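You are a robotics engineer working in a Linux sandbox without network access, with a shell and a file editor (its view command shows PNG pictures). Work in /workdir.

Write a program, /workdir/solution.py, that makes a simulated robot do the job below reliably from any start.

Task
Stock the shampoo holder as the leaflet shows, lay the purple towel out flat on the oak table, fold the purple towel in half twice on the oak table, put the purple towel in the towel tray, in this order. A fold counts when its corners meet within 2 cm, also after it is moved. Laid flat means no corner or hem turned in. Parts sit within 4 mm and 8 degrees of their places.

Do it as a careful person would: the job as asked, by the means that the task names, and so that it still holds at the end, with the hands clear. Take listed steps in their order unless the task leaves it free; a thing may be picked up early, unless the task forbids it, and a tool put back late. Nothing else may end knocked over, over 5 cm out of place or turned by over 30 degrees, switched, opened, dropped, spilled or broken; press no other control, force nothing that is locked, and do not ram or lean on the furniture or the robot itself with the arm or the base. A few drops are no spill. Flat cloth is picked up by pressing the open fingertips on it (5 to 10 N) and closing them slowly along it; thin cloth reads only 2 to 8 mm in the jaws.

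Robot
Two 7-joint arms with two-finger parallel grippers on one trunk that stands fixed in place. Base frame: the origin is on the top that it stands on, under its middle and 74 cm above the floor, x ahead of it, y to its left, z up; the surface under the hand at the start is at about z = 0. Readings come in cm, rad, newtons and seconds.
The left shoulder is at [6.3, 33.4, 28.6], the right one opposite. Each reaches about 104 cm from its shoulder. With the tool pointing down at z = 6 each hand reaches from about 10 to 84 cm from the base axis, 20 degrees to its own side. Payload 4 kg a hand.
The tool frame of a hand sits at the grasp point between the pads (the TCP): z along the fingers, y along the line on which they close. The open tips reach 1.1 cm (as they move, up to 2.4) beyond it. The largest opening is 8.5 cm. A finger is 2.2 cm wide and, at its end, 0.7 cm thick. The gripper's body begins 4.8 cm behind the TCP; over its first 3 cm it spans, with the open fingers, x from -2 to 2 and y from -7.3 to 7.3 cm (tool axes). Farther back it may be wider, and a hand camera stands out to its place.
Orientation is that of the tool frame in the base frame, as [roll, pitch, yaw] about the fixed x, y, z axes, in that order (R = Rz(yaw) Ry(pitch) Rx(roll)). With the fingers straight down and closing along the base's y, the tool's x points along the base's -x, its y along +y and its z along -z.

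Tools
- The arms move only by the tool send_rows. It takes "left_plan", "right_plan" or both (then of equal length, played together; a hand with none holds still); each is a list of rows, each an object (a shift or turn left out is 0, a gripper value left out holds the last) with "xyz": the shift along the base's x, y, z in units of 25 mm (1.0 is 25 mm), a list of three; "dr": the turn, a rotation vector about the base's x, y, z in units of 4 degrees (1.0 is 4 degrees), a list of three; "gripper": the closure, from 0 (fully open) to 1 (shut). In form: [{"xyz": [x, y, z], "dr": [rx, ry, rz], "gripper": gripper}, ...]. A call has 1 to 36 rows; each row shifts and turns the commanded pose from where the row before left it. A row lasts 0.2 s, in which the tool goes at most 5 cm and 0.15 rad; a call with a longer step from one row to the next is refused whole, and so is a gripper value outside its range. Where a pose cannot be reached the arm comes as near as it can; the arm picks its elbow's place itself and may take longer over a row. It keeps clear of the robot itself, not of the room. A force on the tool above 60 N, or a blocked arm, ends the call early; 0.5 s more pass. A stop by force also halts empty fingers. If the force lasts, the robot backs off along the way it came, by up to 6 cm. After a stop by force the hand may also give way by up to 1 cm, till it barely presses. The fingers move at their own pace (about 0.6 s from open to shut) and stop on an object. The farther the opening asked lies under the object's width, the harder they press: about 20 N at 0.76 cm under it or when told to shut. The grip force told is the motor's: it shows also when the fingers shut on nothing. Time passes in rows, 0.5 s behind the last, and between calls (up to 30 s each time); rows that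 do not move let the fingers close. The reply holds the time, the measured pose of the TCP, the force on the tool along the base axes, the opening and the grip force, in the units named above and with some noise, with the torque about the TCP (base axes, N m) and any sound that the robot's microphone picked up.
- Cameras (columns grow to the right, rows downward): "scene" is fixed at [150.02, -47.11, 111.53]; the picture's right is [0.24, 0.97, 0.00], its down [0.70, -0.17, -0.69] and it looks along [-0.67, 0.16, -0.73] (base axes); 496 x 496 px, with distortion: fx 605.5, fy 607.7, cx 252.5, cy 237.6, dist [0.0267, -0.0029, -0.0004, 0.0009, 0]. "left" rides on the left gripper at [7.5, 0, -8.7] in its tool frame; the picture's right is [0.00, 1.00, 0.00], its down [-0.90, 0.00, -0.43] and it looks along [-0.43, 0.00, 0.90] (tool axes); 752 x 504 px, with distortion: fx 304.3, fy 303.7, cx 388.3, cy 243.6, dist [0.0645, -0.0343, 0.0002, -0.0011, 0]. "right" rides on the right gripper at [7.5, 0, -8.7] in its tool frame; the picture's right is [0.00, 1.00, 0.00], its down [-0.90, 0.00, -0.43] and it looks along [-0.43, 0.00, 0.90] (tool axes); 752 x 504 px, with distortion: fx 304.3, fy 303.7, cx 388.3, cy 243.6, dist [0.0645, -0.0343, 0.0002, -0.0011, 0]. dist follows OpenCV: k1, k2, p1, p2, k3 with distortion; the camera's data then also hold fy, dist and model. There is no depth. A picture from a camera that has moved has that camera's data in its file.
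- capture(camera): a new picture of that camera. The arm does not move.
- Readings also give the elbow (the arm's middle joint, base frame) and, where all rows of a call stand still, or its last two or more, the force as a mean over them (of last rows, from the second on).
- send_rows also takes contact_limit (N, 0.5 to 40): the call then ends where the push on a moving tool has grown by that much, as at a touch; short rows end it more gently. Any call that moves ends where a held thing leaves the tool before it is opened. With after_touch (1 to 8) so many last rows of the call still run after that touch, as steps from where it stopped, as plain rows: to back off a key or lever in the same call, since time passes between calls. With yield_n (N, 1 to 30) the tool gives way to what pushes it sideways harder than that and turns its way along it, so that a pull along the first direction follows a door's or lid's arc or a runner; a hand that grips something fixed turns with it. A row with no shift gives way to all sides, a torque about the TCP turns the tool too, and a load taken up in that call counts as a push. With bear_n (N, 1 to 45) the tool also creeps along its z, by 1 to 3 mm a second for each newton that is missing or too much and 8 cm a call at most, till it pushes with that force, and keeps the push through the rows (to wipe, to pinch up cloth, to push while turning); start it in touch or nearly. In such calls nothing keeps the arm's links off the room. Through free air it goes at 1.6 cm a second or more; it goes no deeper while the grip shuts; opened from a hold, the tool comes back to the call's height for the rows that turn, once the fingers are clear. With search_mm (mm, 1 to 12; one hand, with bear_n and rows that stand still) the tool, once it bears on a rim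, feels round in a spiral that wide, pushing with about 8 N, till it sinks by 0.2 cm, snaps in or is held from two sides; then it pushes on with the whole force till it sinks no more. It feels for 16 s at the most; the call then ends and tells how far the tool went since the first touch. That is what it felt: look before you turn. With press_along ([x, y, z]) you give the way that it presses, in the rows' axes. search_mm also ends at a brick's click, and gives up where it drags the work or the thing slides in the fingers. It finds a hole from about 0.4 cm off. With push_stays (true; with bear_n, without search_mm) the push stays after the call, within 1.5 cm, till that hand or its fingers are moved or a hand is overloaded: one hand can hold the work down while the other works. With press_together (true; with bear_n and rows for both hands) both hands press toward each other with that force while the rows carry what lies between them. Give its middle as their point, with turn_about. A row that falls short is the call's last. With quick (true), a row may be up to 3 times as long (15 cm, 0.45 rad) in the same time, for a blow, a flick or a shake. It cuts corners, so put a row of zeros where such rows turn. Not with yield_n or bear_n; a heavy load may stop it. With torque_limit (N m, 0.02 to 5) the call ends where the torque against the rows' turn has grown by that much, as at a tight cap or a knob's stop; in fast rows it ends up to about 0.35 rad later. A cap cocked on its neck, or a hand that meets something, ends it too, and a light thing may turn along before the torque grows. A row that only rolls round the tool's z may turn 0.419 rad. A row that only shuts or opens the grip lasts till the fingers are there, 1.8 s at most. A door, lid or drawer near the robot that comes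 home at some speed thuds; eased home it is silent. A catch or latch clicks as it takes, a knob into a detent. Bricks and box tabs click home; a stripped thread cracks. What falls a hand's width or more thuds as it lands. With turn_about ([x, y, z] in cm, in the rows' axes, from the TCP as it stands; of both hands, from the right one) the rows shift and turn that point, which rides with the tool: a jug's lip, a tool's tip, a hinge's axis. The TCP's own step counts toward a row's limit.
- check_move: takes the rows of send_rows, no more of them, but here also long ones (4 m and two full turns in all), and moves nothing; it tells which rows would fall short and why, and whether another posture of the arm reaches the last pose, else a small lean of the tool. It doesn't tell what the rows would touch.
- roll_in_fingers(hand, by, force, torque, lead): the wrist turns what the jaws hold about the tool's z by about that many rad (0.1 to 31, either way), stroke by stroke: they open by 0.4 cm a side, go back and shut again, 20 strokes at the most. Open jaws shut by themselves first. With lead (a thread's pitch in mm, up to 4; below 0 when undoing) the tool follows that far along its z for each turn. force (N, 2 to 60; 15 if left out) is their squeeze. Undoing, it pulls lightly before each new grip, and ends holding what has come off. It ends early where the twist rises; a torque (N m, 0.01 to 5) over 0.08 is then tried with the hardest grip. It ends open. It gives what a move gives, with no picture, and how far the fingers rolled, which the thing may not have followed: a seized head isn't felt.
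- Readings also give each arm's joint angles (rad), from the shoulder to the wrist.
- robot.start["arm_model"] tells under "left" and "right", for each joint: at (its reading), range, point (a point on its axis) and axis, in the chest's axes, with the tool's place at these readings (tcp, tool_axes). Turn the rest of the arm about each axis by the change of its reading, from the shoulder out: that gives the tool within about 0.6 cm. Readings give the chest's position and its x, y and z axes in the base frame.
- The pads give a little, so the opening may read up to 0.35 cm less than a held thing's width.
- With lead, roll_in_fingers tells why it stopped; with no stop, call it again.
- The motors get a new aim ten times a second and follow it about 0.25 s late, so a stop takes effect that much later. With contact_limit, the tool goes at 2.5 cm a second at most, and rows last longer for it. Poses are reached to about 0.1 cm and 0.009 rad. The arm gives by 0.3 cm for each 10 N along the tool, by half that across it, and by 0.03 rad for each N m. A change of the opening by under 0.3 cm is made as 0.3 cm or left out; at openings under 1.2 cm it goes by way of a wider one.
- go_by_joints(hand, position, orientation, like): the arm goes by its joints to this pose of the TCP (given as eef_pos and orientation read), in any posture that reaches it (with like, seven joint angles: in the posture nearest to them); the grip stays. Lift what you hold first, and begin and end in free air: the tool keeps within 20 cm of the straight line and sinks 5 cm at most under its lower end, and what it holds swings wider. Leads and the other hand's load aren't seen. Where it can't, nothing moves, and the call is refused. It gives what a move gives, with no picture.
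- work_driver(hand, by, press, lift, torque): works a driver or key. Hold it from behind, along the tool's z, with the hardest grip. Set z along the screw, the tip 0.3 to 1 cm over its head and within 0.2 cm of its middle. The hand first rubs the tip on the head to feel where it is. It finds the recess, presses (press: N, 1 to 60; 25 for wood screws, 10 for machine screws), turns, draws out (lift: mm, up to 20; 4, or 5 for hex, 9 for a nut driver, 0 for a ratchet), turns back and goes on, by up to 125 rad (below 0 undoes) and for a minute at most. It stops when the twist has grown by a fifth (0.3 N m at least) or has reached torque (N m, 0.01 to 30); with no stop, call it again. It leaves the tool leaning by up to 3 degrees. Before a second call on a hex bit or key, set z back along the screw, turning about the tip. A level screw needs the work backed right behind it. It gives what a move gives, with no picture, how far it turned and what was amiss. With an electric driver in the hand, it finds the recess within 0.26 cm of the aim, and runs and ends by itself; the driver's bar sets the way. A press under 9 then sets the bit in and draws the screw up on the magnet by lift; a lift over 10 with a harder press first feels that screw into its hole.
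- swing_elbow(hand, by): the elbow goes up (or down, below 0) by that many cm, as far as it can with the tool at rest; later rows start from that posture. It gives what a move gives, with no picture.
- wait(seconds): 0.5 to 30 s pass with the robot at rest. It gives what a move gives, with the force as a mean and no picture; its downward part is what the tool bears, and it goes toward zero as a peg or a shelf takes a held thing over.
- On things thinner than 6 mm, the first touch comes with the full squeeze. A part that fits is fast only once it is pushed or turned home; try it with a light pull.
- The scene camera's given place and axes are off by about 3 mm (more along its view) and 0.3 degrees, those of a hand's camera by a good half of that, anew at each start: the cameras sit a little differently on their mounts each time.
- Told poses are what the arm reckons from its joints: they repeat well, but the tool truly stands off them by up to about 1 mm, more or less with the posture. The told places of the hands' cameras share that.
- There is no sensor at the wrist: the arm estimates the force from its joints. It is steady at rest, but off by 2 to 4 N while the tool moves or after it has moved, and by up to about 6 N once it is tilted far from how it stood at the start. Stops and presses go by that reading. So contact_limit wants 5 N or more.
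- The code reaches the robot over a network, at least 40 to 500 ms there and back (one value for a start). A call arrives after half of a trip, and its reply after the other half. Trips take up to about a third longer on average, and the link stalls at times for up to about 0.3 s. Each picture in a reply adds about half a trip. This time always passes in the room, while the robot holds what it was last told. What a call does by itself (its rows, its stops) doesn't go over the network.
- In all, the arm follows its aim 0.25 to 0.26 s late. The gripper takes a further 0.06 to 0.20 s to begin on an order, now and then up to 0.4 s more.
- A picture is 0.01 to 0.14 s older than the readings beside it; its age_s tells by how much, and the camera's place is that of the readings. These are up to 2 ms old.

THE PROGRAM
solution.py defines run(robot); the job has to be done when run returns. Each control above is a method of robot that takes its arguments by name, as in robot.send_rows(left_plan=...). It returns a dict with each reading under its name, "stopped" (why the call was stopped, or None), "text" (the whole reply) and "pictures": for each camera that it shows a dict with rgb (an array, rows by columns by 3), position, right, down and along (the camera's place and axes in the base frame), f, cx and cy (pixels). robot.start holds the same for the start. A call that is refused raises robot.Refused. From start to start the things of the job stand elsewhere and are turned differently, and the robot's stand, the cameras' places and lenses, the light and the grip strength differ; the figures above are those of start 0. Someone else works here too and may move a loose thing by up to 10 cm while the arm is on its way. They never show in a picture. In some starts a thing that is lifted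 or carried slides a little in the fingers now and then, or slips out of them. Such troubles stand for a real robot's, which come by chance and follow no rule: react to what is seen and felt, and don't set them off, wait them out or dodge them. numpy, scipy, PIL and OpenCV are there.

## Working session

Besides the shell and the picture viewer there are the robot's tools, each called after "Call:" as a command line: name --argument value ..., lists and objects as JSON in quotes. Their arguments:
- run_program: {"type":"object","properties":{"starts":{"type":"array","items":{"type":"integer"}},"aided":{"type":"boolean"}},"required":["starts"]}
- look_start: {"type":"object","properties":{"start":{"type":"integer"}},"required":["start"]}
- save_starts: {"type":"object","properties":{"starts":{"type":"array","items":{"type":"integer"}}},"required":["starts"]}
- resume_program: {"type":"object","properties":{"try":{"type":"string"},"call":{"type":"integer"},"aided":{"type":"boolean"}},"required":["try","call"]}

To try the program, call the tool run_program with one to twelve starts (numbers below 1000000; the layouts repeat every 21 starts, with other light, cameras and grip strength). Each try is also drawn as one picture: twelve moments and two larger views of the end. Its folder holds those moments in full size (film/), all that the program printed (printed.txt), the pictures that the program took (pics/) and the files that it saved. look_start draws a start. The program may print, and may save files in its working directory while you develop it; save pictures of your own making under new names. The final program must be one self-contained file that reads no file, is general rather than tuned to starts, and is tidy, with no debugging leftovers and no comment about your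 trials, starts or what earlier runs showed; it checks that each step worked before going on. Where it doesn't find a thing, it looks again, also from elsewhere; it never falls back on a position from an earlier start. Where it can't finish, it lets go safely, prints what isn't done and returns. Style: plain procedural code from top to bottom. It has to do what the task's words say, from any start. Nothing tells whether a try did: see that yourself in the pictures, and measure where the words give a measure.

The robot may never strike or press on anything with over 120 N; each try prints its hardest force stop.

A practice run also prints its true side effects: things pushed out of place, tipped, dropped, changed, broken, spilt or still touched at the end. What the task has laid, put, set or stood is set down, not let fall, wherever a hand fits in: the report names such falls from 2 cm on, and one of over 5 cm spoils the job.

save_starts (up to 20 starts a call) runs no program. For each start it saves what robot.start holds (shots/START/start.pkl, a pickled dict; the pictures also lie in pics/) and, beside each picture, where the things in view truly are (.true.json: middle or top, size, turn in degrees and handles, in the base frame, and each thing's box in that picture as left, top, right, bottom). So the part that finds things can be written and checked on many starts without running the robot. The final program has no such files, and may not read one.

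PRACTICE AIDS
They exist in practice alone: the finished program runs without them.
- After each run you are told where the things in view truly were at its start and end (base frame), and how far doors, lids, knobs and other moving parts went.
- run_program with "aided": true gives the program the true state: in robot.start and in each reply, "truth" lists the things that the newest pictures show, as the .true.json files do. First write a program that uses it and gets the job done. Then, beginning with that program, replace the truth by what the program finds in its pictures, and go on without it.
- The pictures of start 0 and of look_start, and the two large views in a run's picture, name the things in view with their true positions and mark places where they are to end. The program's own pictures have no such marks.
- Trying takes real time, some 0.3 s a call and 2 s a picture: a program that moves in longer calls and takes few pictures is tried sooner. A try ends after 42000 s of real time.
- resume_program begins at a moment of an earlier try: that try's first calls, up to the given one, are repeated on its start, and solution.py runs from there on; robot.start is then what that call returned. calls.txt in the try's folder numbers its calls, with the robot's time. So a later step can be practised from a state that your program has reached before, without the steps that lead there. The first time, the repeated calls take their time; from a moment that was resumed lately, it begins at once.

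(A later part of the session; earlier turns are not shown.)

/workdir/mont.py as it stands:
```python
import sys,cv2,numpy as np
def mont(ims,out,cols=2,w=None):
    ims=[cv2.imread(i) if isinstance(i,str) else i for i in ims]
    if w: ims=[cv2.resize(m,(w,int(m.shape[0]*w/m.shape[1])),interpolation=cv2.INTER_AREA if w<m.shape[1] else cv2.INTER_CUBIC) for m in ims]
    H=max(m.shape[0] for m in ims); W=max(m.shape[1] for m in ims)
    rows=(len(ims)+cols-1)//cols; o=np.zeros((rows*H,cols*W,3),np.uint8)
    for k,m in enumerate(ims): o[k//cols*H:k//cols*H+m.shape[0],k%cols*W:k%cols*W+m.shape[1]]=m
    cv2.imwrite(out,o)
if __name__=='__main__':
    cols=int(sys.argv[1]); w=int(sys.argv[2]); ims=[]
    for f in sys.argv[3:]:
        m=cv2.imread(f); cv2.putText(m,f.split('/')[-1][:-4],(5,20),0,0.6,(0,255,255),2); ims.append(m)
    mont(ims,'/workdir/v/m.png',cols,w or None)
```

```bash
cd /workdir && cat src/d_towel.py | head -480
```

```text
# ---------------------------------------------------------------- seeing the towel

TOWEL = np.array([43.5, 26.0])
STEP = 0.2


def footprint(views, around, height):
    """The outline of the largest purple patch, anticlockwise in even steps, and its points at which no view sees on."""
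    fine = 0.15
    cells = around[:2] + np.stack(np.meshgrid(*[np.arange(-48, 48, fine)] * 2), -1)
    purple, known = np.zeros((2, *cells.shape[:2]))
    for view in views[::-1]:
        values, seen = sample(view, 'purple', at_height(cells, height))
        purple, known = np.where(seen > 0, values, purple), np.maximum(known, seen)
    mask = cv2.morphologyEx((purple > 0.5).astype(np.uint8), cv2.MORPH_OPEN, np.ones((3, 3)))
    mask = cv2.morphologyEx(mask, cv2.MORPH_CLOSE, cv2.getStructuringElement(cv2.MORPH_ELLIPSE, (9, 9)))
    contours = cv2.findContours(mask, cv2.RETR_EXTERNAL, cv2.CHAIN_APPROX_NONE)[0]
    if max(map(cv2.contourArea, contours), default=0) * fine ** 2 < 15:
        return None, None
    columns, rows = max(contours, key=cv2.contourArea)[::-1, 0].T
    hidden = ndimage.minimum_filter(known, 7, mode='constant')[rows, columns] == 0
    points = ndimage.gaussian_filter1d(cells[rows, columns], 1.5, axis=0, mode='wrap')
    points = np.vstack([points, points[:1]])
    run = np.r_[0, np.cumsum(length(np.diff(points, axis=0)))]
    outline = np.stack([np.interp(np.arange(0, run[-1], STEP), run, axis) for axis in points.T], -1)
    return outline, cells[rows, columns][hidden]


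def box_of(outline):
    """The place, with x along the long side, and the size of the smallest rectangle round an outline."""
    centre, size, angle = cv2.minAreaRect(outline.astype(np.float32))
    return np.r_[centre, np.radians(angle) + (size[0] < size[1]) * np.pi / 2], np.sort(size)[::-1]


def area(outline):
    return cv2.contourArea(outline.astype(np.float32))


def note_towel(place, size):
    world['towel'] = np.array(place, float)
    blocks['towel'] = [(*place, *np.maximum(size / 2 - 2, 0), 2.0, 3.0)]


def spot_towel(views):
    """Notes roughly where the towel lies, from views of the whole table."""
    patches, count = ndimage.label((from_above(views, 'purple', 1.5)[0] > 0.7) & (within(world['table'], TABLE) > 0))
    if count == 0:
        raise Trouble('the towel was not found')
    note_towel(*box_of(GRID[patches == 1 + np.argmax(np.bincount(patches.ravel())[1:])]))


def observe_towel(height=0.4):
    """Looks at the towel from above till its whole outline is seen, and returns that."""
    views, target, spread = [], world['towel'], np.array([-0.15, 0, 0.15])
    hand = min(HANDS, key=lambda hand: length(target[:2] - SHOULDER[hand][:2]) - 8 * (('mount', hand) in state))
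    park(other(hand))
    for _ in range(7):
        headings = (world['towel'][2] + np.array([[1], [-1]]) * np.pi / 2 + spread).ravel()
        view = look_down(hand, target, 43, headings=headings, tilts=(-0.17, -0.3, 0.0))
        views.append(without(view, ['leaflet'] + list(PARTS)))
        outline, hidden = footprint(views, world['towel'], height)
        if outline is None:
            spot_towel(tour())
            views, target = [], world['towel']
            hand = min(HANDS, key=lambda hand: length(target[:2] - SHOULDER[hand][:2]))
        elif len(hidden) > 3 and len(views) < 4:
            target, spread = hidden[random.integers(len(hidden))], np.arange(-1.2, 1.3, 0.4)
        else:
            note_towel(*box_of(outline))
            log('towel', r1(world['towel'], 2), r1(box_of(outline)[1], 2), 'area', r1(area(outline) / TOWEL.prod(), 3), len(views), tt())
            return outline
    raise Trouble('the towel was not found')


def find_tips(outline):
    """The outline's convex tips, each as (likeness to a true corner, index, point, directions of its two edges)."""
    index, legs = np.arange(len(outline)), []
    for steps in (np.arange(3, 21), -np.arange(3, 21)):
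        points = outline[(index[:, None] + steps) % len(outline)]
        middle = points.mean(1)
        along = unit(points[:, 9:].mean(1) - points[:, :9].mean(1))
        legs.append((middle, along, ((points - middle[:, None]) * normal(along)[:, None]).sum(-1).std(1)))
    (first, ahead, rough), (second, behind, uneven) = legs
    angles = bearing(behind) - bearing(ahead)
    angles %= 2 * np.pi
    crossing = first + ahead * (((second - first) * normal(behind)).sum(-1) / np.minimum(-np.sin(angles), -0.2))[:, None]
    blunt = length(crossing - outline)
    flaws = ((angles - np.pi / 2) / 0.35) ** 2 + (rough ** 2 + uneven ** 2) / 0.15 ** 2 + (blunt / 0.7) ** 2
    flaws[angles > 2.6] = np.inf
    best = index[(flaws == ndimage.minimum_filter1d(flaws, 31, mode='wrap')) & np.isfinite(flaws)]
    return [(1 / (1 + flaws[i] / 2), i, crossing[i] if blunt[i] < 0.8 else outline[i], (ahead[i], behind[i])) for i in best]


def flat_corners(outline):
    """The four corners, anticlockwise and beginning with a long edge, if the towel lies flat; else None."""
    tips = sorted(find_tips(outline), key=lambda tip: -tip[0])[:4]
    if len(tips) < 4 or tips[-1][0] < 0.5 or area(outline) < 0.96 * TOWEL.prod():
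        return None
    corners = np.array([tip[2] for tip in sorted(tips, key=lambda tip: tip[1])])
    corners = np.roll(corners, int(length(corners[1] - corners[0]) < length(corners[2] - corners[1])), 0)
    sides = length(np.roll(corners, -1, 0) - corners).reshape(2, 2)
    skew = length(corners[2] - corners[0]) - length(corners[3] - corners[1])
    log('flat?', r1(sides, 2), r1(skew, 2), r1([tip[0] for tip in tips], 2))
    return corners if (abs(sides - TOWEL) < (1.5, 1.0)).all() and abs(skew) < 2.0 else None


def rim_point(outline, origin, way):
    """Where a line from inside leaves the outline."""
    offsets = outline - origin
    near = (abs(offsets @ normal(way)) < 1.0) & (offsets @ way > 0)
    return origin + way * (np.median(offsets[near] @ way) if near.any() else 0.0)


# ---------------------------------------------------------------- handling cloth

# Ways to take an edge: the opening, how far outside the edge the outer finger comes down, the height that it
# aims for, how much higher the inner finger stands, the most roll spent on that, the closing per row, the least
# reading of a good grip, and the roll at letting go, which makes the pinched hem fall forward.
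NIP = dict(width=4.0, outside=0.5, depth=-0.1, step=0.19, roll=0.08, pace=1.0, least=0.1, ending=0.0)
WIDE_NIP = dict(width=6.0, outside=0.8, depth=-0.2, step=0.7, roll=0.3, pace=0.6, least=0.6, ending=-0.6)
CLAMP = dict(width=7.5, outside=1.0, depth=-0.25, step=1.2, roll=0.3, pace=0.6, least=0.7, ending=-0.6)
INSET = 1.8
LEANS = np.array([(tilt, roll) for tilt in np.arange(-5, 6) * 0.2 for roll in np.arange(-4, 5) * 0.2])
LEANED = np.array([tool(0.0, *lean) for lean in LEANS])


def at_tip(tips, rotations, width=0.8):
    """Where the TCP is when the lowest part of the fingertips is at these points."""
    across = rotations[..., 0]
    rise = at_height(across * np.clip(across[..., 2:] / 0.4, -1, 1), abs(across[..., 2]))
    return tips + 1.1 * rise + (width / 2 + 0.7) * abs(rotations[..., 2:, 1]) * UP - fingertip(width) * rotations[..., 2]


def room(hand, path, width):
    return np.minimum(slack(hand, *path), clearance(hand, path, width, ignore=['towel'], alone=True))


def tightness(gap):
    """What it costs to have little room; it rises steeply where there is none."""
    return 0.5 * np.maximum(3 - gap, 0) + 10 * np.maximum(0.5 - gap, 0)


def held_point(edge, inward, style):
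    """Where the shut fingertips are after taking an edge."""
    in_tray = within(world['tray'], TRAY, edge) > 0
    return at_height(edge + (style['width'] - style['outside'] - 0.3) * inward, 0.4 + 0.5 * in_tray)


def lean_along(hand, grip, tips, headings):
    """Poses that take the fingertips from a grip through points, leaning as little as reach and room allow; their cost."""
    edge, inward, heading, style = grip
    rotations = turned(np.r_[heading, headings][:, None] * UP)[:, None] @ LEANED
    tips = np.vstack([held_point(edge, inward, style), tips])
    positions = at_tip(tips[:, None], rotations)
    costs = tightness(room(hand, (positions, rotations), 4.0)) + length(LEANS)
    opened = at_tip(tips[0] - at_height(inward, 0.0) * (style['width'] / 2 - 0.3), rotations[0], style['width'])
    side = np.sign(inward @ normal(direction(heading)))
    costs[0] += tightness(room(hand, (opened, rotations[0]), style['width'])) + 8 * LEANS[:, 0] ** 2
    costs[0] += 1000 * (abs(LEANS[:, 1] - side * style['roll']) > 0.11)
    costs[-1] += 4 * LEANS[:, 0] ** 2 + 30 * (LEANS[:, 1] - side * style['ending']) ** 2
    changes = length(LEANS[:, None] - LEANS)
    total, origins = costs[0], []
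    for cost, distance in zip(costs[1:], length(np.diff(tips, axis=0))):
        options = total[:, None] + 30 * changes ** 2 / (distance + 1)
        origins.append(options.argmin(0))
        total = options.min(0) + cost
    chosen = [total.argmin()]
    for origin in origins[::-1]:
        chosen.insert(0, origin[chosen[0]])
    return [(positions[k, s], rotations[k, s]) for k, s in enumerate(chosen)], total.min()


def plan_hands(options):
    """The cheapest of the options for each hand, as (cost, grips, routes); the cost is infinite if it does not work.

    An option is (grip, fingertip points, headings, own cost), and a grip is (edge point, inward way, heading, style)."""
    choices = [[(hand, grip, *lean_along(hand, grip, tips, headings), extra) for grip, tips, headings, extra in own]
               for hand, own in options.items()]
    combinations = sorted(itertools.product(*choices), key=lambda picks: sum(pick[3] + pick[4] for pick in picks))
    for picks in combinations[:4]:
        routes = {hand: poses for hand, _, poses, _, _ in picks}
        paths = through(routes, 2.5)
        gaps = [room(hand, paths[hand], 1.0).min() for hand in paths]
        gaps += [room(hand, routes[hand][0], grip[3]['width']) for hand, grip, *_ in picks]
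        if len(paths) == 2:
            gaps.append(arms_apart(*[spheres(hand, *paths[hand], 3.0) for hand in paths]).min() - 3)
        if min(gaps) > -0.3:
            return sum(pick[3] + pick[4] for pick in picks), {pick[0]: pick[1] for pick in picks}, routes
    return np.inf, None, None


def cheapest(plans):
    return min(plans, key=lambda plan: plan[0], default=(np.inf, None, None))


def pinch(hand, grip, rotation):
    """Takes an edge: one fingertip presses on the cloth and stays, the other slides in along the table."""
    edge, inward, heading, style = grip
    width = style['width']
    floor = held_point(edge, inward, style)[2] - 0.4
    upright_jaws = tool(heading, np.arctan2(-rotation[2, 0], -rotation[2, 2]))

    def fingers(gap, height):
        roll, gap = min(style['step'] / (gap + 0.7), style['roll']), max(gap, 0.6)
        rotation = turned(-roll * at_height(normal(inward), 0.0)) @ upright_jaws
        middle = edge + inward * (width - style['outside'] - gap / 2 * np.cos(roll))
        return at_tip(at_height(middle, floor + height), rotation, gap), rotation

    travel(hand, fingers(width, 7.0), width)
    steps = np.arange(-2.0, 2.0, 0.05)
    purple, seen = sample(look(hand), 'purple', at_height(edge + steps[:, None] * inward, floor + 0.4))
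    shift = steps[np.argmax(np.cumsum((0.5 - purple) * seen))]
    log('pinch', hand, r1(edge), r1(inward, 2), 'tilt', r1(np.arcsin(rotation[2, 0]), 2), 'shift', r1(shift, 2), r1(seen.mean(), 2))
    if seen.all():
        if abs(shift) > 1.8:
            raise Trouble('the towel is not where it was')
        edge = edge + shift * inward
    depth = style['depth']
    move({hand: [fingers(width, 5.0)]})
    if not move({hand: [fingers(width, depth + 1.4)]}, 0.5, contact_limit=12):
        depth += max(pose(hand)[0][2] - fingers(width, depth)[0][2] - 0.3, 0)
    if V.get('probe'):
        f0 = force(hand)
        play({hand: [np.array(part) for part in zip(*map(fingers, [width] * 4, depth + np.r_[0.7, 0.3, 0, 0]))]})
        log('   press', r1(pose(hand)[0][2] - fingers(width, depth)[0][2], 2), r1(force(hand) - f0))
    gaps = np.r_[[width] * 4, np.linspace(width, 0, int(width / style['pace']) + 2)[1:], 0, 0, 0]
    heights = depth + np.r_[0.7 * (not V.get('probe')), 0.3 * (not V.get('probe')), np.zeros(len(gaps) - 3), 0.8]
    done = play({hand: [np.array(part) for part in zip(*map(fingers, gaps, heights))]}, gaps)
    log('   shut', done, r1(depth, 2), opening(hand), r1(force(hand)))
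    if not done or opening(hand) < style['least']:
        raise Trouble('the towel is not in the fingers')


def take_towel(grips, routes):
    for hand in HANDS:
        if hand not in grips or contorted(hand):
            park(hand)
    for hand in sorted(grips, key=lambda hand: length(pose(hand)[0][:2] - world['towel'][:2])):
        pinch(hand, grips[hand], routes[hand][0][1])


def carry_towel(routes, step=2.0):
    if not move(routes, step) or min(opening(hand) for hand in routes) < 0.1:
        raise Trouble('the towel slipped')


def release_towel(hands, width):
    log('   laid', state.update(laid=[opening(hand) for hand in hands]) or state['laid'], tt())
    paths = {}
    for hand in hands:
        position, rotation = pose(hand)
        rise = (width - 1) / 2 * abs(rotation[2, 1]) * UP
        away = unit(UP - rotation[:, 2])
        steps = np.array([0.4 * rise, 0.8 * rise, rise, rise] + [rise + gone * away for gone in (1.5, 4, 7, 10)])
        paths[hand] = position + steps, np.repeat(rotation[None], len(steps), 0)
    play(paths, np.r_[0.4 * width, 0.7 * width, [width] * 6])


def set_towel_down():
    """After a mishap: lowers whatever the hands may still hold till it touches, and lets go."""
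    hands = [hand for hand in HANDS if opening(hand) < 2.2]
    holding = [hand for hand in hands if opening(hand) > 0.1]
    for hand in hands:
        if hand not in holding:
            set_opening([hand], 3.0)
    for hand in holding:
        position, rotation = pose(hand)
        spots = position[:2] + np.linspace(0, 1, 6)[:, None] * (world['spread'][:2] - position[:2])
        lows = [leaned(hand, at_height(spot, 7.0), tool(heading_of(rotation))) for spot in spots]
        low = max(lows, key=lambda low: min(room(hand, low, 5.0), clearance(hand, low, 5.0, ignore=['towel']), 3.0))
        if position[2] > 8:
            travel(hand, low, ignore=['towel'], step=2.0)
        world['towel'][:2] = pose(hand)[0][:2]
        release_towel([hand], 5.0)


# ---------------------------------------------------------------- laying the towel out

def hands_for(first, second):
    """Which hand takes which of two points, so that the arms do not cross."""
    middle = (first + second) / 2
    return HANDS if (first - second) @ normal(unit(middle)) > 0 else HANDS[::-1]


def choose_spread():
    """A place for the flat towel that is clear of everything, with both long edges within reach of both hands."""
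    rim = polygon_outline(at_height(rectangle(TOWEL), 0.0), 3.0)(None)[0]
    rim = np.vstack([rim, at_height(rectangle(TOWEL), 0.0), 0.5 * rim])
    boxes = stand_boxes() + [box for name in blocks if name != 'towel' for box in blocks[name]]
    tilts = np.arange(-4, 5) * 0.2
    jaws = np.array([tool(flip, tilt) for flip in (0, np.pi) for tilt in tilts])

    def cost(place):
        points = placed(place, rim)
        margin = min(box_distance(points, boxes).min(), within(world['table'], TABLE, points).min() + 1)
        if margin < 0:
            return 1000 - margin
        corners = placed(place, rectangle(TOWEL - (2 * INSET, 4.0)))
        rotations = turned(place[2] * UP) @ jaws
        edges = []
        for ends in (corners[:2], corners[2:]):
            total, arms = 0.0, []
            for hand, end in zip(hands_for(*ends), ends):
                positions = at_tip(at_height(end, 0.4), rotations)
                costs = tightness(room(hand, (positions, rotations), 5.0) - 1) + 8 * np.tile(tilts, 2) ** 2
                total += costs.min()
                arms.append(spheres(hand, positions[costs.argmin()], rotations[costs.argmin()], 5.0))
            edges.append(total + tightness(arms_apart(*arms) - 6))
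        return 2 * tightness(margin - 1.5) + min(edges) + 0.5 * max(edges)

    table = world['table']
    places = [np.r_[placed(table, random.uniform(-0.5, 0.5, 2) * (np.array(TABLE) - TOWEL[1])), random.uniform(0, np.pi)]
              for _ in range(1500)]
    ranked = sorted((cost(place), *place) for place in places)
    for scatter in (4.0, 2.5, 1.5, 1.0):
        places = np.repeat(np.array(ranked[:12])[:, 1:], 10, 0) + random.normal(0, scatter, (120, 3)) * (1, 1, 0.04)
        ranked = sorted(ranked[:12] + [(cost(place), *place) for place in places])
    log('spread', r1(ranked[0], 2))
    world['spread'] = np.array(ranked[0][1:])


def corner_grips(tip, toward, style):
    """The two ways round in which a hand can take a corner by the edge that runs most nearly toward a point."""
    _, _, point, legs = tip
    along, beside = sorted(legs, key=lambda leg: -leg @ (toward - point))
    inward = normal(along) * np.sign(normal(along) @ beside)
    sharp = max(along @ beside, 0) / max(inward @ beside, 0.5)
    edge = point + along * (INSET + sharp * (style['width'] - style['outside']) / 2)
    return [(edge, inward, bearing(along) + flip, style) for flip in (0, np.pi)]


def plan_lay(first, second, way):
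    """Takes two corners and lays the towel down on its place, moving one way across it."""
    centre, pair = world['spread'][:2], np.array([first[2], second[2]])
    across = way * normal(direction(world['spread'][2]))
    ends = placed(world['spread'], [(TOWEL[0] / 2 - INSET, 0), (INSET - TOWEL[0] / 2, 0)])
    hands = hands_for(*pair)
    ends = ends if hands_for(*ends) == hands else ends[::-1]
    span = min(length(pair[0] - pair[1]) - 2 * INSET, TOWEL[0] - 2 * INSET - 3)
    swing = wrap(bearing(ends[0] - ends[1]) - bearing(pair[0] - pair[1]))
    options = {}
    for hand, tip, partner, end, side in zip(hands, (first, second), pair[::-1], ends, (1, -1)):
        options[hand] = []
        for grip in corner_grips(tip, partner, NIP):
            heading = grip[2] + swing
            heading += wrap(2 * (world['spread'][2] - heading)) / 2
            start, line = centre - 15.5 * across, bearing(pair[0] - pair[1])
            tips = [at_height(held_point(*grip[:2], NIP), 8.0)]
            tips += [at_height(pair.mean(0) + share * (start - pair.mean(0)) + side * span / 2 * direction(line + share * swing), z)
                     for share, z in ((0.15, 24), (0.6, 29), (1.0, 29))]
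            tips += [at_height(end + shift * across, z) for shift, z in ((-15.5, 29), (-12.3, 22.3), (-2.3, 12.6), (7.2, 3.6), (10.4, 0.9))]
            headings = grip[2] + (heading - grip[2]) * np.r_[0, 0.15, 0.6, np.ones(6)]
            options[hand].append((grip, tips, headings, 0.0))
    return plan_hands(options)


def lay_by_two(grips, routes):
    """Hangs the towel by two corners, pulls the edge between them taut and lays it down."""
    take_towel(grips, routes)
    carry_towel({hand: poses[1:5] for hand, poses in routes.items()}, 2.5)
    outward = {hand: unit(at_height(routes[hand][5][0] - routes[other(hand)][5][0], 0.0)) for hand in HANDS}
    log('   hang', [r1(force(hand)) for hand in HANDS], tt())
    free = move({hand: [(routes[hand][5][0] + 0.8 * outward[hand], routes[hand][5][1])] for hand in HANDS}, 0.3, contact_limit=6)
    log('   taut', free, r1(length(pose('left')[0] - pose('right')[0])), [r1(force(hand)) for hand in HANDS], tt())
    lack = {hand: ((routes[hand][5][0] - pose(hand)[0]) @ outward[hand] + 0.4) * outward[hand] for hand in HANDS}
    carry_towel({hand: [(position - lack[hand], rotation) for position, rotation in routes[hand][5:]] for hand in HANDS})
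    state['lays'].append(np.array([pose(hand)[0][:2] for hand in HANDS]))
    release_towel(HANDS, 5.5)
    note_towel(world['spread'], TOWEL)


def plan_drag(tip, outline, hand, way):
    """Lifts the towel by one tip till it hangs free, and trails it out along its place."""
    along, middle = way * direction(world['spread'][2]), outline.mean(0)
    tips = [at_height(tip[2], 9.0), at_height((tip[2] + middle) / 2, 28.0), at_height(middle, 49.0)]
    tips += [at_height(world['spread'][:2] + shift * along, z) for shift, z in ((-21, 49), (-14, 37), (11, 10), (22, 1.1))]
    options = []
    for grip in [grip for leg in tip[3] for grip in corner_grips(tip, tip[2] + leg, NIP)]:
        heading = grip[2] + bearing(along) - bearing(-tip[3][0] - tip[3][1])
        options.append((grip, tips, [grip[2]] * 3 + [heading] * 4, 0.0))
    return plan_hands({hand: options})


def lay_by_one(grips, routes):
    take_towel(grips, routes)
    carry_towel({hand: poses[1:] for hand, poses in routes.items()}, 2.5)
    release_towel(list(grips), 5.5)
    note_towel(world['spread'], TOWEL)
    state['lays'] = []


def pair_worth(first, second, outline):
    """How much it promises to hang the towel by two tips: most for the ends of a long edge, then for any far apart."""
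    gap, steps = length(first[2] - second[2]), abs(first[1] - second[1])
    straight = min(steps, len(outline) - steps) * STEP < 1.08 * gap
    if gap < TOWEL[1] + 4:
        return 0.0
    corners = first[0] * second[0] * (0.3 if gap > TOWEL[0] + 1.5 else 1.3 if straight and gap > TOWEL[0] - 8 else 1.0)
    return corners + 0.15 * gap / TOWEL[0]


def open_further(outline, doubt):
    """One step toward a flat towel: by a long edge if one shows, else by the best tip. Doubt adds chance."""
    tips = find_tips(outline)
    log('tips', [(r1(tip[0], 2), r1(tip[2])) for tip in tips])
    share = area(outline) / TOWEL.prod()
    pairs = []
    for pair in itertools.combinations(tips, 2) if share > (0.4 if len(state['lays']) < 3 else 0.8) else ():
        again = share < 0.8 and any(all(length(held - tip[2]).min() < 7 for tip in pair) for held in state['lays'])
        pairs.append((pair_worth(*pair, outline) * random.lognormal(0, doubt) * (0.4 if again else 1.0), pair))
    pairs = sorted((pair for pair in pairs if pair[0] > 0.1), key=lambda pair: -pair[0])[:4]
    plan = cheapest((cost - 25 * worth, grips, routes) for worth, pair in pairs
                    for cost, grips, routes in (plan_lay(*pair, way) for way in (1, -1)))
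    log('pairs', [(r1(worth, 2), r1(pair[0][2]), r1(pair[1][2])) for worth, pair in pairs], r1(plan[0]))
    if plan[1] and random.random() > doubt / 2:
        return lay_by_two(*plan[1:])
    tips = sorted(((tip[0] * random.lognormal(0, doubt), tip) for tip in tips), key=lambda tip: -tip[0])
    for some in (tips[:2], tips[2:]):
        plan = cheapest((cost - 40 * worth, grips, routes) for worth, tip in some for hand in HANDS
                        for cost, grips, routes in (plan_drag(tip, outline, hand, way) for way in (1, -1)))
        log('drag', r1(plan[0]))
        if plan[1]:
            return lay_by_one(*plan[1:])
    raise Trouble('no part of the towel is within reach')


# ---------------------------------------------------------------- folding it and putting it away

def fold_options(edge, inward, goal, style, apex, rise):
    """The two ways round in which a hand can take an edge and bring it over to a point in an arc."""
    start, angles = held_point(edge, inward, style), np.linspace(0, np.pi, 9)[1:]
    shares = (1 - np.cos(angles)) / 4 + angles / (2 * np.pi)
    tips = start + shares[:, None] * (at_height(goal, rise) - start) + apex * np.sin(angles)[:, None] * UP
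    return [((edge, inward, heading, style), tips, [heading] * len(tips), 0.0)
            for heading in bearing(inward) + np.array([1, -1]) * np.pi / 2]


def plan_first_fold(corners):
    """Brings one long edge over onto the other, with a hand at each end."""
    plans = []
    for first, second, third, fourth in (corners, np.roll(corners, 2, 0)):
        along, onto = unit(second - first), unit(third - fourth)
        ends = ((first + INSET * along, fourth + INSET * onto), (second - INSET * along, third - INSET * onto))
        near, far = 0.25 * first + 0.75 * fourth, 0.25 * second + 0.75 * third
        after, way = min((min(plan_second_fold(*middles)[0], 100), way) for middles, way in (((near, far), 1), ((far, near), -1)))
        offset = V['shear'] * way * onto - V['short1'] * normal(onto)
        cost, grips, routes = plan_hands({hand: fold_options(edge, normal(along), goal + offset, NIP, 9.0, 1.15)
                                          for hand, (edge, goal) in zip(hands_for(first, second), ends)})
        plans.append((cost + 0.5 * after, grips, routes, way * onto))
    return cheapest(plans)


def plan_second_fold(edge, goal):
    """Brings the middle of one end over onto that of the other, such that the result can be carried to the tray."""
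    inward = unit(goal - edge)
    cost, grips, routes = cheapest(plan_hands({hand: fold_options(edge, inward, goal - V['short2'] * inward, WIDE_NIP, 15.0, 2.1)})
                                   for hand in HANDS)
    return cost + min(plan_carry(goal, -inward)[0], 200), grips, routes


def plan_carry(edge, inward):
    """Takes the folded towel by its open end, and lays it along the tray."""
    start, plans, tray = held_point(edge, inward, CLAMP), [], V.get('goal', world['tray'])
    for hand in HANDS:
        options = []
        for along in (direction(tray[2] + np.pi / 2), direction(tray[2] - np.pi / 2)):
            tips = [at_height(start[:2] + shift * inward, z) for shift, z in ((2, 5.5), (9, 16.5), (14, 22.5))]
            tips += [at_height(tray[:2] + (shift + 7.5 - CLAMP['width']) * along, z - V.get('lower', 0)) for shift, z in V['lay']]
            for flip in (np.pi / 2, -np.pi / 2):
                heading = bearing(inward) + flip
                options.append(((edge, inward, heading, CLAMP), tips, [heading] * 3 + [bearing(-along) + flip] * 4, 0.0))
        plans.append(plan_hands({hand: options}))
    return cheapest(plans)


def perform(plan, width):
    grips, routes = plan[1:3]
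    log('plan', r1(plan[0]), [(h, r1(np.arcsin(r[-1][1][2, :2]), 2)) for h, r in (routes or {}).items()])
```

```bash
cd /workdir && sed -n 480,570p src/d_towel.py; cat src/z_dev.py; cat build.sh; cat exp/t1.py
```

```text
    log('plan', r1(plan[0]), [(h, r1(np.arcsin(r[-1][1][2, :2]), 2)) for h, r in (routes or {}).items()])
    if grips is None:
        raise Trouble('the towel cannot be reached where it lies')
    take_towel(grips, routes)
    carry_towel({hand: poses[1:3] for hand, poses in routes.items()})
    for hand, (edge, inward, _, _) in grips.items():
        strip = edge + np.array([(across * inward + along * normal(inward)) for across in (0.7, 1.2, 1.7) for along in (-1, 0, 1)])
        purple, seen = sample(look(hand), 'purple', at_height(strip, 0.4))
        log('   left behind', r1((purple * seen).mean(), 2), r1(seen.mean(), 2), opening(hand), tt())
        if (purple * seen).mean() > 0.5:
            carry_towel({hand: [poses[1], (poses[0][0] + 0.8 * UP, poses[0][1])] for hand, poses in routes.items()})
            release_towel(list(grips), width)
            raise Trouble('a layer was left behind')
    carry_towel({hand: poses[3:] for hand, poses in routes.items()})
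    release_towel(list(grips), width)


def folded_size(outline):
    """The length along two lines near the sides, and the width along two lines near the ends."""
    place, size = box_of(outline)
    sizes = []
    for way, offset in ((direction(place[2]), size[1] / 2 - 2.5), (normal(direction(place[2])), size[0] / 2 - 2.5)):
        origins = [place[:2] + side * offset * normal(way) for side in (1, -1)]
        sizes.append([length(rim_point(outline, origin, way) - rim_point(outline, origin, -way)) for origin in origins])
    return np.array(sizes)


def stage_of(outline, before):
    """-1 for a rumpled towel, 0 for a flat one, then the number of its folds, and 3 once it is in the tray."""
    sizes = folded_size(outline)
    log('sizes', r1(sizes, 2), r1(area(outline) / box_of(outline)[1].prod(), 3), 'tray', r1(within(world['tray'], TRAY, outline).min(), 2))
    if before >= 1 and (abs(sizes - ((21.75,), (13.0,))) < 2.5).all():
        return 3 if before >= 2 and within(world['tray'], TRAY, outline).min() > 0 else 2
    if before >= 0 and (abs(sizes - ((43.5,), (13.0,))) < 2.5).all():
        return 1
    return -1 if flat_corners(outline) is None else 0


def locate_tray():
    hand = min(HANDS, key=lambda hand: abs(length(world['tray'][:2] - SHOULDER[hand][:2]) - 45))
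    park(other(hand))
    view = look_down(hand, world['tray'], 43, headings=world['tray'][2] + np.array([0, 0.2, -0.2, 3.14, 3.34, 2.94]), tilts=(-0.17, -0.3, 0.0))
    place, quality = fit_place([view], 'thing', world['tray'], at_height(rectangle(TRAY), 2.2), 3.0, 0.6)
    log('tray', r1(world['tray'], 2), r1(place, 2), r1(quality, 2), tr('towel tray'))
    if quality > 0.5:
        note('tray', place)


def put_towel_away():
    """Lays the towel flat, folds it twice and puts it in the tray, going by what each look shows."""
    choose_spread()
    stage, rounds, state['lays'] = -1, 0, []
    for _ in range(V["rounds"]):
        try:
            outline = observe_towel(0.4 + 0.5 * min(max(stage + 1, 0), 2) + 0.5 * (stage > 1))
            stage = stage_of(outline, stage)
            log('STAGE', stage)
            if stage == 3:
                return
            if stage >= 0:
                state['lays'] = [world['towel'][None, :2]] * 3
            if stage == 2:
                locate_tray()
                way = direction(world['towel'][2]) * np.sign(direction(world['towel'][2]) @ state['fold way'])
                perform(plan_carry(rim_point(outline, world['towel'][:2], way), -way), 6.5)
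                note_towel(world['tray'] + (0, 0, np.pi / 2), TOWEL / 2)
            elif stage == 1:
                plans = []
                for way in (direction(world['towel'][2]), -direction(world['towel'][2])):
                    cost, grips, routes = plan_second_fold(*[rim_point(outline, world['towel'][:2], end) for end in (-way, way)])
                    plans.append((cost - 15 * way @ state['fold way'], grips, routes, way))
                plan = cheapest(plans)
                log('way', r1(plan[3], 2), r1(plan[3] @ state['fold way']))
                perform(plan, 6.5)
                state['fold way'] = plan[3]
                note_towel(world['towel'] + np.r_[TOWEL[0] / 4 * plan[3], 0], TOWEL / 2)
            elif stage == 0:
                plan = plan_first_fold(flat_corners(outline))
                perform(plan, 5.5)
                state['fold way'] = plan[3]
            else:
                open_further(outline, min(0.12 * max(rounds - 2, 0), 0.7))
                rounds += 1
        except Trouble as trouble:
            log('TROUBLE', trouble)
            set_towel_down()
    raise Trouble('the towel would not go as planned')


# ---- development hooks
import builtins, pickle, time, traceback
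_log = open('log.txt', 'a')
import collections
TRUTH = collections.defaultdict(lambda: collections.defaultdict(lambda: None))
def log(*a):
    builtins.print(f"[{state.get('reading', {}).get('clock', 0):.0f}]", *a, file=_log); _log.flush()
def r1(v, n=1): return np.round(np.array(v, float), n).tolist()
_call = call
def call(control, **arguments):
    r = _call(control, **arguments)
    state['calls'] = state.get('calls', 0) + 1
    for t in r.get('truth') or []: TRUTH[t['name']] = t
    if control != 'check_move':
        for l in r['text'].split('\n'):
            k = l.split(':')[0]
            if not (k in ('clock', 'chest position', 'chest axes', 'taken', 'stops so far', 'hardest press of base, trunk or arm so far') or k.split('_', 1)[-1] in ('eef_pos', 'orientation', 'force', 'torque', 'width', 'finger_force', 'joint angles', 'elbow', 'mean force') or 'joints allow' in k or control == 'capture'):
                log('   >', state['calls'], l[:200])
    return r
TN = {'shampoo bottle': 'small shampoo bottle', 'rinse bottle': 'small rinse bottle', 'tonic bottle': 'scalp tonic bottle', 'mask tub': 'small mask tub', 'scalp brush': 'scalp brush'}
def tr(name):
    t = TRUTH.get(TN.get(name, name), {})
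    return [t.get('centre')] + [(k, v) for k, v in t.items() if k not in ('name', 'centre', 'box', 'size', 'yaw')]
def true_seat(name):
    t = TRUTH.get('shampoo holder')
    return state.get('aided') and r1(placed(np.array([*t['centre'][:2], np.radians(t['yaw'])]), PARTS[name]['seat']), 2)
_digest = digest
def digest(camera, picture):
    v = _digest(camera, picture)
    state['shots'] = n = state.get('shots', 0) + 1
    keep = {k: picture[k] for k in picture if k != 'rgb'}
    pickle.dump(dict(keep, name=camera, png=cv2.imencode('.png', np.asarray(picture['rgb']))[1], truth={k: dict(v) for k, v in TRUTH.items()}, world=dict(world), blocks=dict(blocks), frames=dict(frames), stocked=set(stocked),
                     state={k: x for k, x in state.items() if k not in ('robot', 'reading')},
                     reading={k: x for k, x in state['reading'].items() if k not in ('pictures', 'truth')}), open(f'shot{n:03d}.pkl', 'wb'))
    log('   shot', n, camera, 'call', state.get('calls'))
    return v
def rel(hand, name):
    if not state.get('aided'): return None
    call('check_move', left_plan=[{}])
    P, R = pose(hand)
    return r1((np.array(TRUTH[TN[name]]['centre']) - P) @ R, 2), tr(name)
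import collections
def tt():
    if not state.get('aided'): return None
    call('check_move', left_plan=[{}])
    t = TRUTH['purple towel']; C = np.array(t['own_corners'])
    s = f"T {t['own_corners']} open {t['lies_open']} top {t['top_z']}"
    if t['lies_open'] < 0.56: s += ' gaps ' + ' '.join(f"{i}{j}:{length((C[i] - C[j])[:2]):.1f}" for i, j in ((0, 1), (3, 2), (0, 3), (1, 2), (0, 2), (1, 3)))
    return s
V = dict(shear=0.6, short1=3.0, short2=5.3, rounds=13, lay=((-12.5, 22.5), (-11, 16), (0, 7.7), (5, 2.4)))
#!/bin/bash
cd /workdir; cat src/[a-e]_*.py src/z_dev.py "$@" > solution.py; python3 -m py_compile solution.py && wc -l solution.py
def run(robot):
    state.update(robot=robot, reading=robot.start, setbacks=0, aided=bool(robot.start.get('truth')))
    for t in robot.start.get('truth') or []: TRUTH[t['name']] = t
    try:
        for h in HANDS: straighten(h, overhead(h, *SURVEY[0]))
        survey()
        stock_holder()
        log('STOCKED')
        put_towel_away()
        for h in HANDS: park(h)
        log('DONE', tt())
    except Exception: log(traceback.format_exc())
```

```bash
cd /workdir && cat exp/k0.py; echo ------; cat exp/k6.py; echo ------; cat exp/h4.py; echo -----; cat res.py fm.py
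```

```text
def corners_now():
    tt(); return np.array(TRUTH['purple towel']['own_corners'])
def geometry():
    C = corners_now(); axis = direction(world['towel'][2]); axis *= np.sign(axis @ (C.mean(0)[:2] - world['towel'][:2]))
    return C, axis, normal(axis) * np.sign(normal(axis) @ (C.mean(0)[:2] - world['towel'][:2]))
def report(tag):
    C = corners_now(); lay, axis, side = state['lay'], state['axis'], state['side']; D = C[lay, :2] - C[lay[0], :2]
    print(f"{tag:12}", 'along', r1(D[1:] @ axis), 'side', r1(D[1:] @ side), 'z', r1(C[lay, 2]), 'max', r1(length(D[:, None] - D).max()), 'top', TRUTH['purple towel']['top_z'], 'w', [opening(h) for h in HANDS], flush=True, file=_log)
def snap(tag, cams):
    for c in cams:
        im = np.asarray(call('capture', camera=c)['pictures'][c]['rgb'])[..., ::-1].copy(); state['snaps'] = n = state.get('snaps', 0) + 1
        cv2.imwrite(f'f{n:02d}_{c[0]}_{tag}.png', im)
    report(tag)
def begin(robot):
    restore(robot); outline = observe_towel(1.4); C, state['axis'], state['side'] = geometry(); state['lay'] = list(np.argsort(C[:, 2])); report('start')
    return outline
def rows(hand, poses, widths=None, **o):
    return play({hand: [np.array(p) for p in zip(*poses)]}, widths, **o)
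def jaws(edge, inward, heading, ahead, gap, roll, z=0.0):
    R = turned(-roll * at_height(normal(inward), 0.0)) @ tool(heading)
    n = R[:, 1] * np.sign(R[:2, 1] @ inward)
    return at_height(edge + ahead * inward, z + 0.7 * np.sin(roll)) - fingertip(gap) * R[:, 2] + gap / 2 * n, R
def drag_path(start, inward, L=12.0, end=8.5):
    p0 = start + L * inward; tray = world['tray']
    along = direction(tray[2] + np.pi / 2); along *= np.sign(along @ (tray[:2] - p0))
    p1 = tray[:2] - 17 * along; s = np.linspace(0, 1, 13)[1:, None]
    c = [p0, p0 - 14 * inward, p1 - 12 * along, p1]
    piv = (1 - s) ** 3 * c[0] + 3 * s * (1 - s) ** 2 * c[1] + 3 * s * s * (1 - s) * c[2] + s ** 3 * c[3]
    tan = unit((1 - s) ** 2 * (c[1] - c[0]) + 2 * s * (1 - s) * (c[2] - c[1]) + s * s * (c[3] - c[2]))
    pts = np.vstack([start, piv + L * tan, tray[:2] + np.array([0, end - 3, end])[:, None] * along]); ang = np.unwrap(np.r_[bearing(-inward), bearing(tan), [bearing(along)] * 3])
    zs = np.r_[3.0, 3.0 + 2.2 * np.clip((within(tray, TRAY, pts[1:-3]) + 10) / 6, 0, 1), 4.5, 3.5, 2.4]
    return at_height(pts, zs), ang
def finish(h):
    note_towel(world['tray'] + (0, 0, np.pi / 2), TOWEL / 2); observe_towel(1.9); C, state['axis'], state['side'] = geometry(); report('end')
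------
BACK, MARGIN, Z = 3.0, 1.3, 1.2
def run(robot):
    try:
        outline = begin(robot); axis, side = state['axis'], state['side']; c = world['towel'][:2].copy(); A = 'left'
        end = rim_point(outline, c, axis); flank = rim_point(outline, end - BACK * axis, side); R0 = tool(bearing(-axis))
        def ruck(g, z, flank=flank, side=side, R=R0):
            g = max(g, 1.8); return at_tip(at_height(flank - (MARGIN + g / 2) * side, z), R, g), R
        park('right'); travel(A, ruck(8.5, 8.0), 8.5); move({A: [ruck(8.5, 2.8)]}, 1.5); f0 = force(A)
        move({A: [ruck(8.5, Z)]}, 0.4); log(r1(force(A) - f0)); report('pressed')
        gaps = np.r_[np.arange(8.0, 0, -0.5), 0, 0]; rows(A, [ruck(g, Z) for g in gaps], gaps); log(r1(force(A) - f0)); snap('shut', [A])
        move({A: [ruck(0, 15.0, flank - 6 * axis)]}, 1.0); snap('up', [A, 'scene']); log(TRUTH['purple towel']['centre'], r1(pose(A)[0]))
        tray = world['tray']; axis2 = -direction(tray[2] + np.pi / 2) * np.sign(direction(tray[2] + np.pi / 2)[0]); spin = turned(wrap(bearing(axis2) - bearing(axis)) * UP)
        side2 = spin[:2, :2] @ side; flank2 = tray[:2] + (12.2 - BACK) * axis2 + 7.0 * side2
        there = lambda g, z, s=0, l=0: ruck(g, z, flank2 + s * axis2 + l * side2, side2, spin @ R0)
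        move({A: [there(0, 15.0, -9, -4)]}, 2.0); state['axis'], state['side'] = axis2, side2; snap('over', ['scene']); log(TRUTH['purple towel']['centre'], r1(pose(A)[0]))
        move({A: [there(0, 12.5, -9, -4), there(0, 7.5, -3, -3)]}, 0.8); snap('half', [A])
        move({A: [there(0, 3.5, 0, 0.8)]}, 0.6); snap('low', [A])
        move({A: [there(0, Z + 0.5)]}, 0.5); log(r1(force(A) - f0)); snap('down', [A])
        gaps = np.r_[np.arange(2.0, 8.6, 0.5), 8.5]; rows(A, [there(g, Z + 0.5) for g in gaps], gaps); log(r1(force(A) - f0)); snap('open', [A])
        move({A: [there(8.5, 9.0)]}, 1.0); snap('free', [A]); finish(A); snap('end', [A])
    except Exception: log(traceback.format_exc())
------
import json
def corners_now():
    tt(); return np.array(TRUTH['purple towel']['own_corners'])
def offsets(C, lay, way):
    D = C[lay, :2] - C[lay[0], :2]
    side = normal(way) * np.sign(normal(way) @ (C.mean(0)[:2] - world['towel'][:2]))
    return r1(D[1:] @ way, 2), r1(D[1:] @ side, 2), r1(length(D[:, None] - D).max(), 2)
def rolled(p, tip, inward, roll):
    R = turned(-roll * at_height(normal(inward), 0.0)) @ p[1]
    return at_tip(tip, R), R
def spine_carry(outline, axis, side, P, lay):
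    style = dict(CLAMP, width=P['width'], outside=0.7, step=P['step'], roll=0.35, depth=P['depth'], least=0.3, ending=0.0)
    edge = rim_point(outline, world['towel'][:2] + P['off'] * side, -axis)
    start = held_point(edge, axis, style)[:2]; H = 22.3 - (P['width'] - 1.0)
    end = world['spread'][:2] - (H - 11 + 2) * axis; d = P['drag']
    tips = [at_height(start + s * axis, z) for s, z in ((0.5, 4.5), (H - 8, H - 4), (H - 3, H + 6))]
    tips += [at_height(end + s * axis, z) for s, z in ((H + d + 1.5, H + 6), (H + d - 0.5, H + 2), (H + d - 7, H - 3), (H - 7, H - 3.3), (3, 5.5), (0, 2.4))]
    plan = cheapest(plan_hands({h: [((edge, axis, bearing(axis) + f, style), tips, [bearing(axis) + f] * len(tips), 0.0) for f in (np.pi / 2, -np.pi / 2)]}) for h in HANDS)
    if plan[1] is None: raise Trouble('no plan')
    h = list(plan[1])[0]; R = plan[2][h][1:]
    R = [rolled(p, t, axis, r) for p, t, r in zip(R, tips, P['roll'] * np.array([0, 0, 0, 1, 1, 1, 1, 1, 0.5]))]
    rec = dict(P, axis=r1(axis, 3), side=r1(side, 3), hand=h, C=[r1(corners_now()[lay], 2)], w=[], lean=[])
    def mark():
        rec['C'].append(r1(corners_now()[lay], 2)); rec['w'].append(opening(h)); rec['lean'].append(r1(pose(h)[1][:2, 2] @ axis, 2))
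    take_towel(*plan[1:]); mark()
    for a, b in ((0, 2), (2, 4), (4, 6), (6, 7), (7, 9)):
        carry_towel({h: R[a:b]}, P['pace'] if a > 2 else 2.0); mark()
    release_towel([h], P['width'] + 0.5); mark(); rec['top'] = TRUTH['purple towel']['top_z']
    log('REC', json.dumps(rec))
    note_towel(np.r_[end + (H - 11) * axis, bearing(axis)], TOWEL / 2)
def run(robot):
    state.update(robot=robot, reading=robot.start, setbacks=0, aided=bool(robot.start.get('truth')))
    for t in robot.start.get('truth') or []: TRUTH[t['name']] = t
    pick = np.random.default_rng(int(abs(robot.start['pictures']['scene']['position'][0]) * 1e4))
    try:
        for h in HANDS: straighten(h, overhead(h, *SURVEY[0]))
        survey(); choose_spread(); state['lays'] = []; rounds = 0
        while state['reading']['clock'] < 720:
            try:
                outline = observe_towel(); corners = flat_corners(outline)
                if corners is None:
                    open_further(outline, min(0.12 * max(rounds - 2, 0), 0.7)); rounds += 1
                    continue
                rounds = 0; C0 = corners_now(); V['shear'] = pick.uniform(0.6, 1.3)
                plan = plan_first_fold(corners); perform(plan, 5.5); way = plan[3]
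                outline = observe_towel(0.9); C1 = corners_now(); stage_of(outline, 0)
                top = [i for i in range(4) if length(C1[i] - C0[i]) > 10]
                axis = direction(world['towel'][2]); axis *= np.sign(axis @ way)
                V['short2'] = pick.uniform(4.6, 5.6)
                perform(plan_second_fold(*[rim_point(outline, world['towel'][:2], end) for end in (-axis, axis)]), 6.5); w = state['laid']
                note_towel(world['towel'] + np.r_[TOWEL[0] / 4 * axis, 0], TOWEL / 2)
                outline = observe_towel(1.4); C = corners_now(); stage_of(outline, 1)
                moved = [i for i in range(4) if length(C[i] - C1[i]) > 15]
                if len(moved) != 2 or len(top) != 2 or len(set(moved) & set(top)) != 1: log('ODD'); continue
                lay = [[i for i in range(4) if (i in moved) == a and (i in top) == b][0] for a, b in ((0, 0), (0, 1), (1, 1), (1, 0))]
                before = offsets(C, lay, axis)
                log('FOLD', r1(V['shear'], 2), r1(V['short2'], 2), w, before)
                while before[2] < 7.5 and C[:, 2].max() < 3.3 and state['reading']['clock'] < 850:
                    axis = direction(world['towel'][2]); axis *= np.sign(axis @ (C.mean(0)[:2] - world['towel'][:2]))
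                    side = normal(axis) * np.sign(normal(axis) @ (C.mean(0)[:2] - world['towel'][:2]))
                    P = dict(width=pick.uniform(4.0, 7.5), step=pick.uniform(0.7, 1.9), depth=pick.uniform(-0.35, -0.1), off=pick.choice([0.0, 0.0, 2.0]), drag=pick.choice([0.0, 2.0, 5.0]),
                             roll=np.clip(pick.normal(0.12 * before[0][2], 0.25), -0.7, 0.5), pace=pick.choice([1.0, 2.0]))
                    spine_carry(outline, axis, side, {k: round(float(v), 2) for k, v in P.items()}, lay)
                    outline = observe_towel(1.4); C = corners_now(); stage_of(outline, 1)
                    axis = direction(world['towel'][2]); axis *= np.sign(axis @ (C.mean(0)[:2] - world['towel'][:2]))
                    before = offsets(C, lay, axis); log('AFTER', before)
            except Trouble as t:
                log('TROUBLE', t); set_towel_down()
    except Exception: log(traceback.format_exc())
-----
# res.py RUN TIME main.py : builds solution.py with the program state of the last shot before TIME; prints the call to resume at
import sys,re,glob,pickle,base64,os
run,t=sys.argv[1],float(sys.argv[2]); d=glob.glob(f'runs/{run}*')[0]
for l in open(d+'/log.txt'):
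    m=re.match(r'\[(\d+)\]\s+shot (\d+) \w+ call (\d+)',l)
    if m and int(m[1])<=t: n,c=int(m[2]),int(m[3])
s=pickle.load(open(f'{d}/shot{n:03d}.pkl','rb'))
blob=base64.b64encode(pickle.dumps({k:s[k] for k in ('state','world','blocks','frames','stocked')})).decode()
open('/tmp/res_head.py','w').write(f'''
def restore(robot):
    import base64
    s = pickle.loads(base64.b64decode({blob!r}))
    state.update(s['state']); world.update(s['world']); blocks.update(s['blocks']); frames.update(s['frames']); stocked.update(s['stocked'])
    state.update(robot=robot, reading=robot.start, aided=True)
    call('wait', seconds=0.5)
''')
os.system('./build.sh /tmp/res_head.py '+' '.join(sys.argv[3:]))
calls=open(d+'/calls.txt').read().split('\n')
print('own count',c,'shot',n); print('\n'.join(l[:100] for l in calls if re.match(r'\s*(\d+)',l) and abs(float(re.search(r'([\d.]+) s',l)[1])-t)<2))
import sys,glob,cv2,os
from mont import mont
run=sys.argv[1]; cols=int(sys.argv[2]) if len(sys.argv)>2 else 4; ims=[]
d=glob.glob(f'runs/{run}*')[0]
for f in sorted(glob.glob(d+'/f[0-9]*.png')):
    m=cv2.imread(f); m=m[0:420,170:610] if m.shape[1]>600 else cv2.resize(m[130:410,90:383],(440,420))
    m=m.copy(); cv2.putText(m,f.split('/')[-1][:-4],(5,20),0,0.6,(0,255,255),2); ims.append(m)
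mont(ims,'v/m.png',cols,360)
os.system(f'grep -v -E "shot|>|elbow" {d}/log.txt | cut -c1-150')
```

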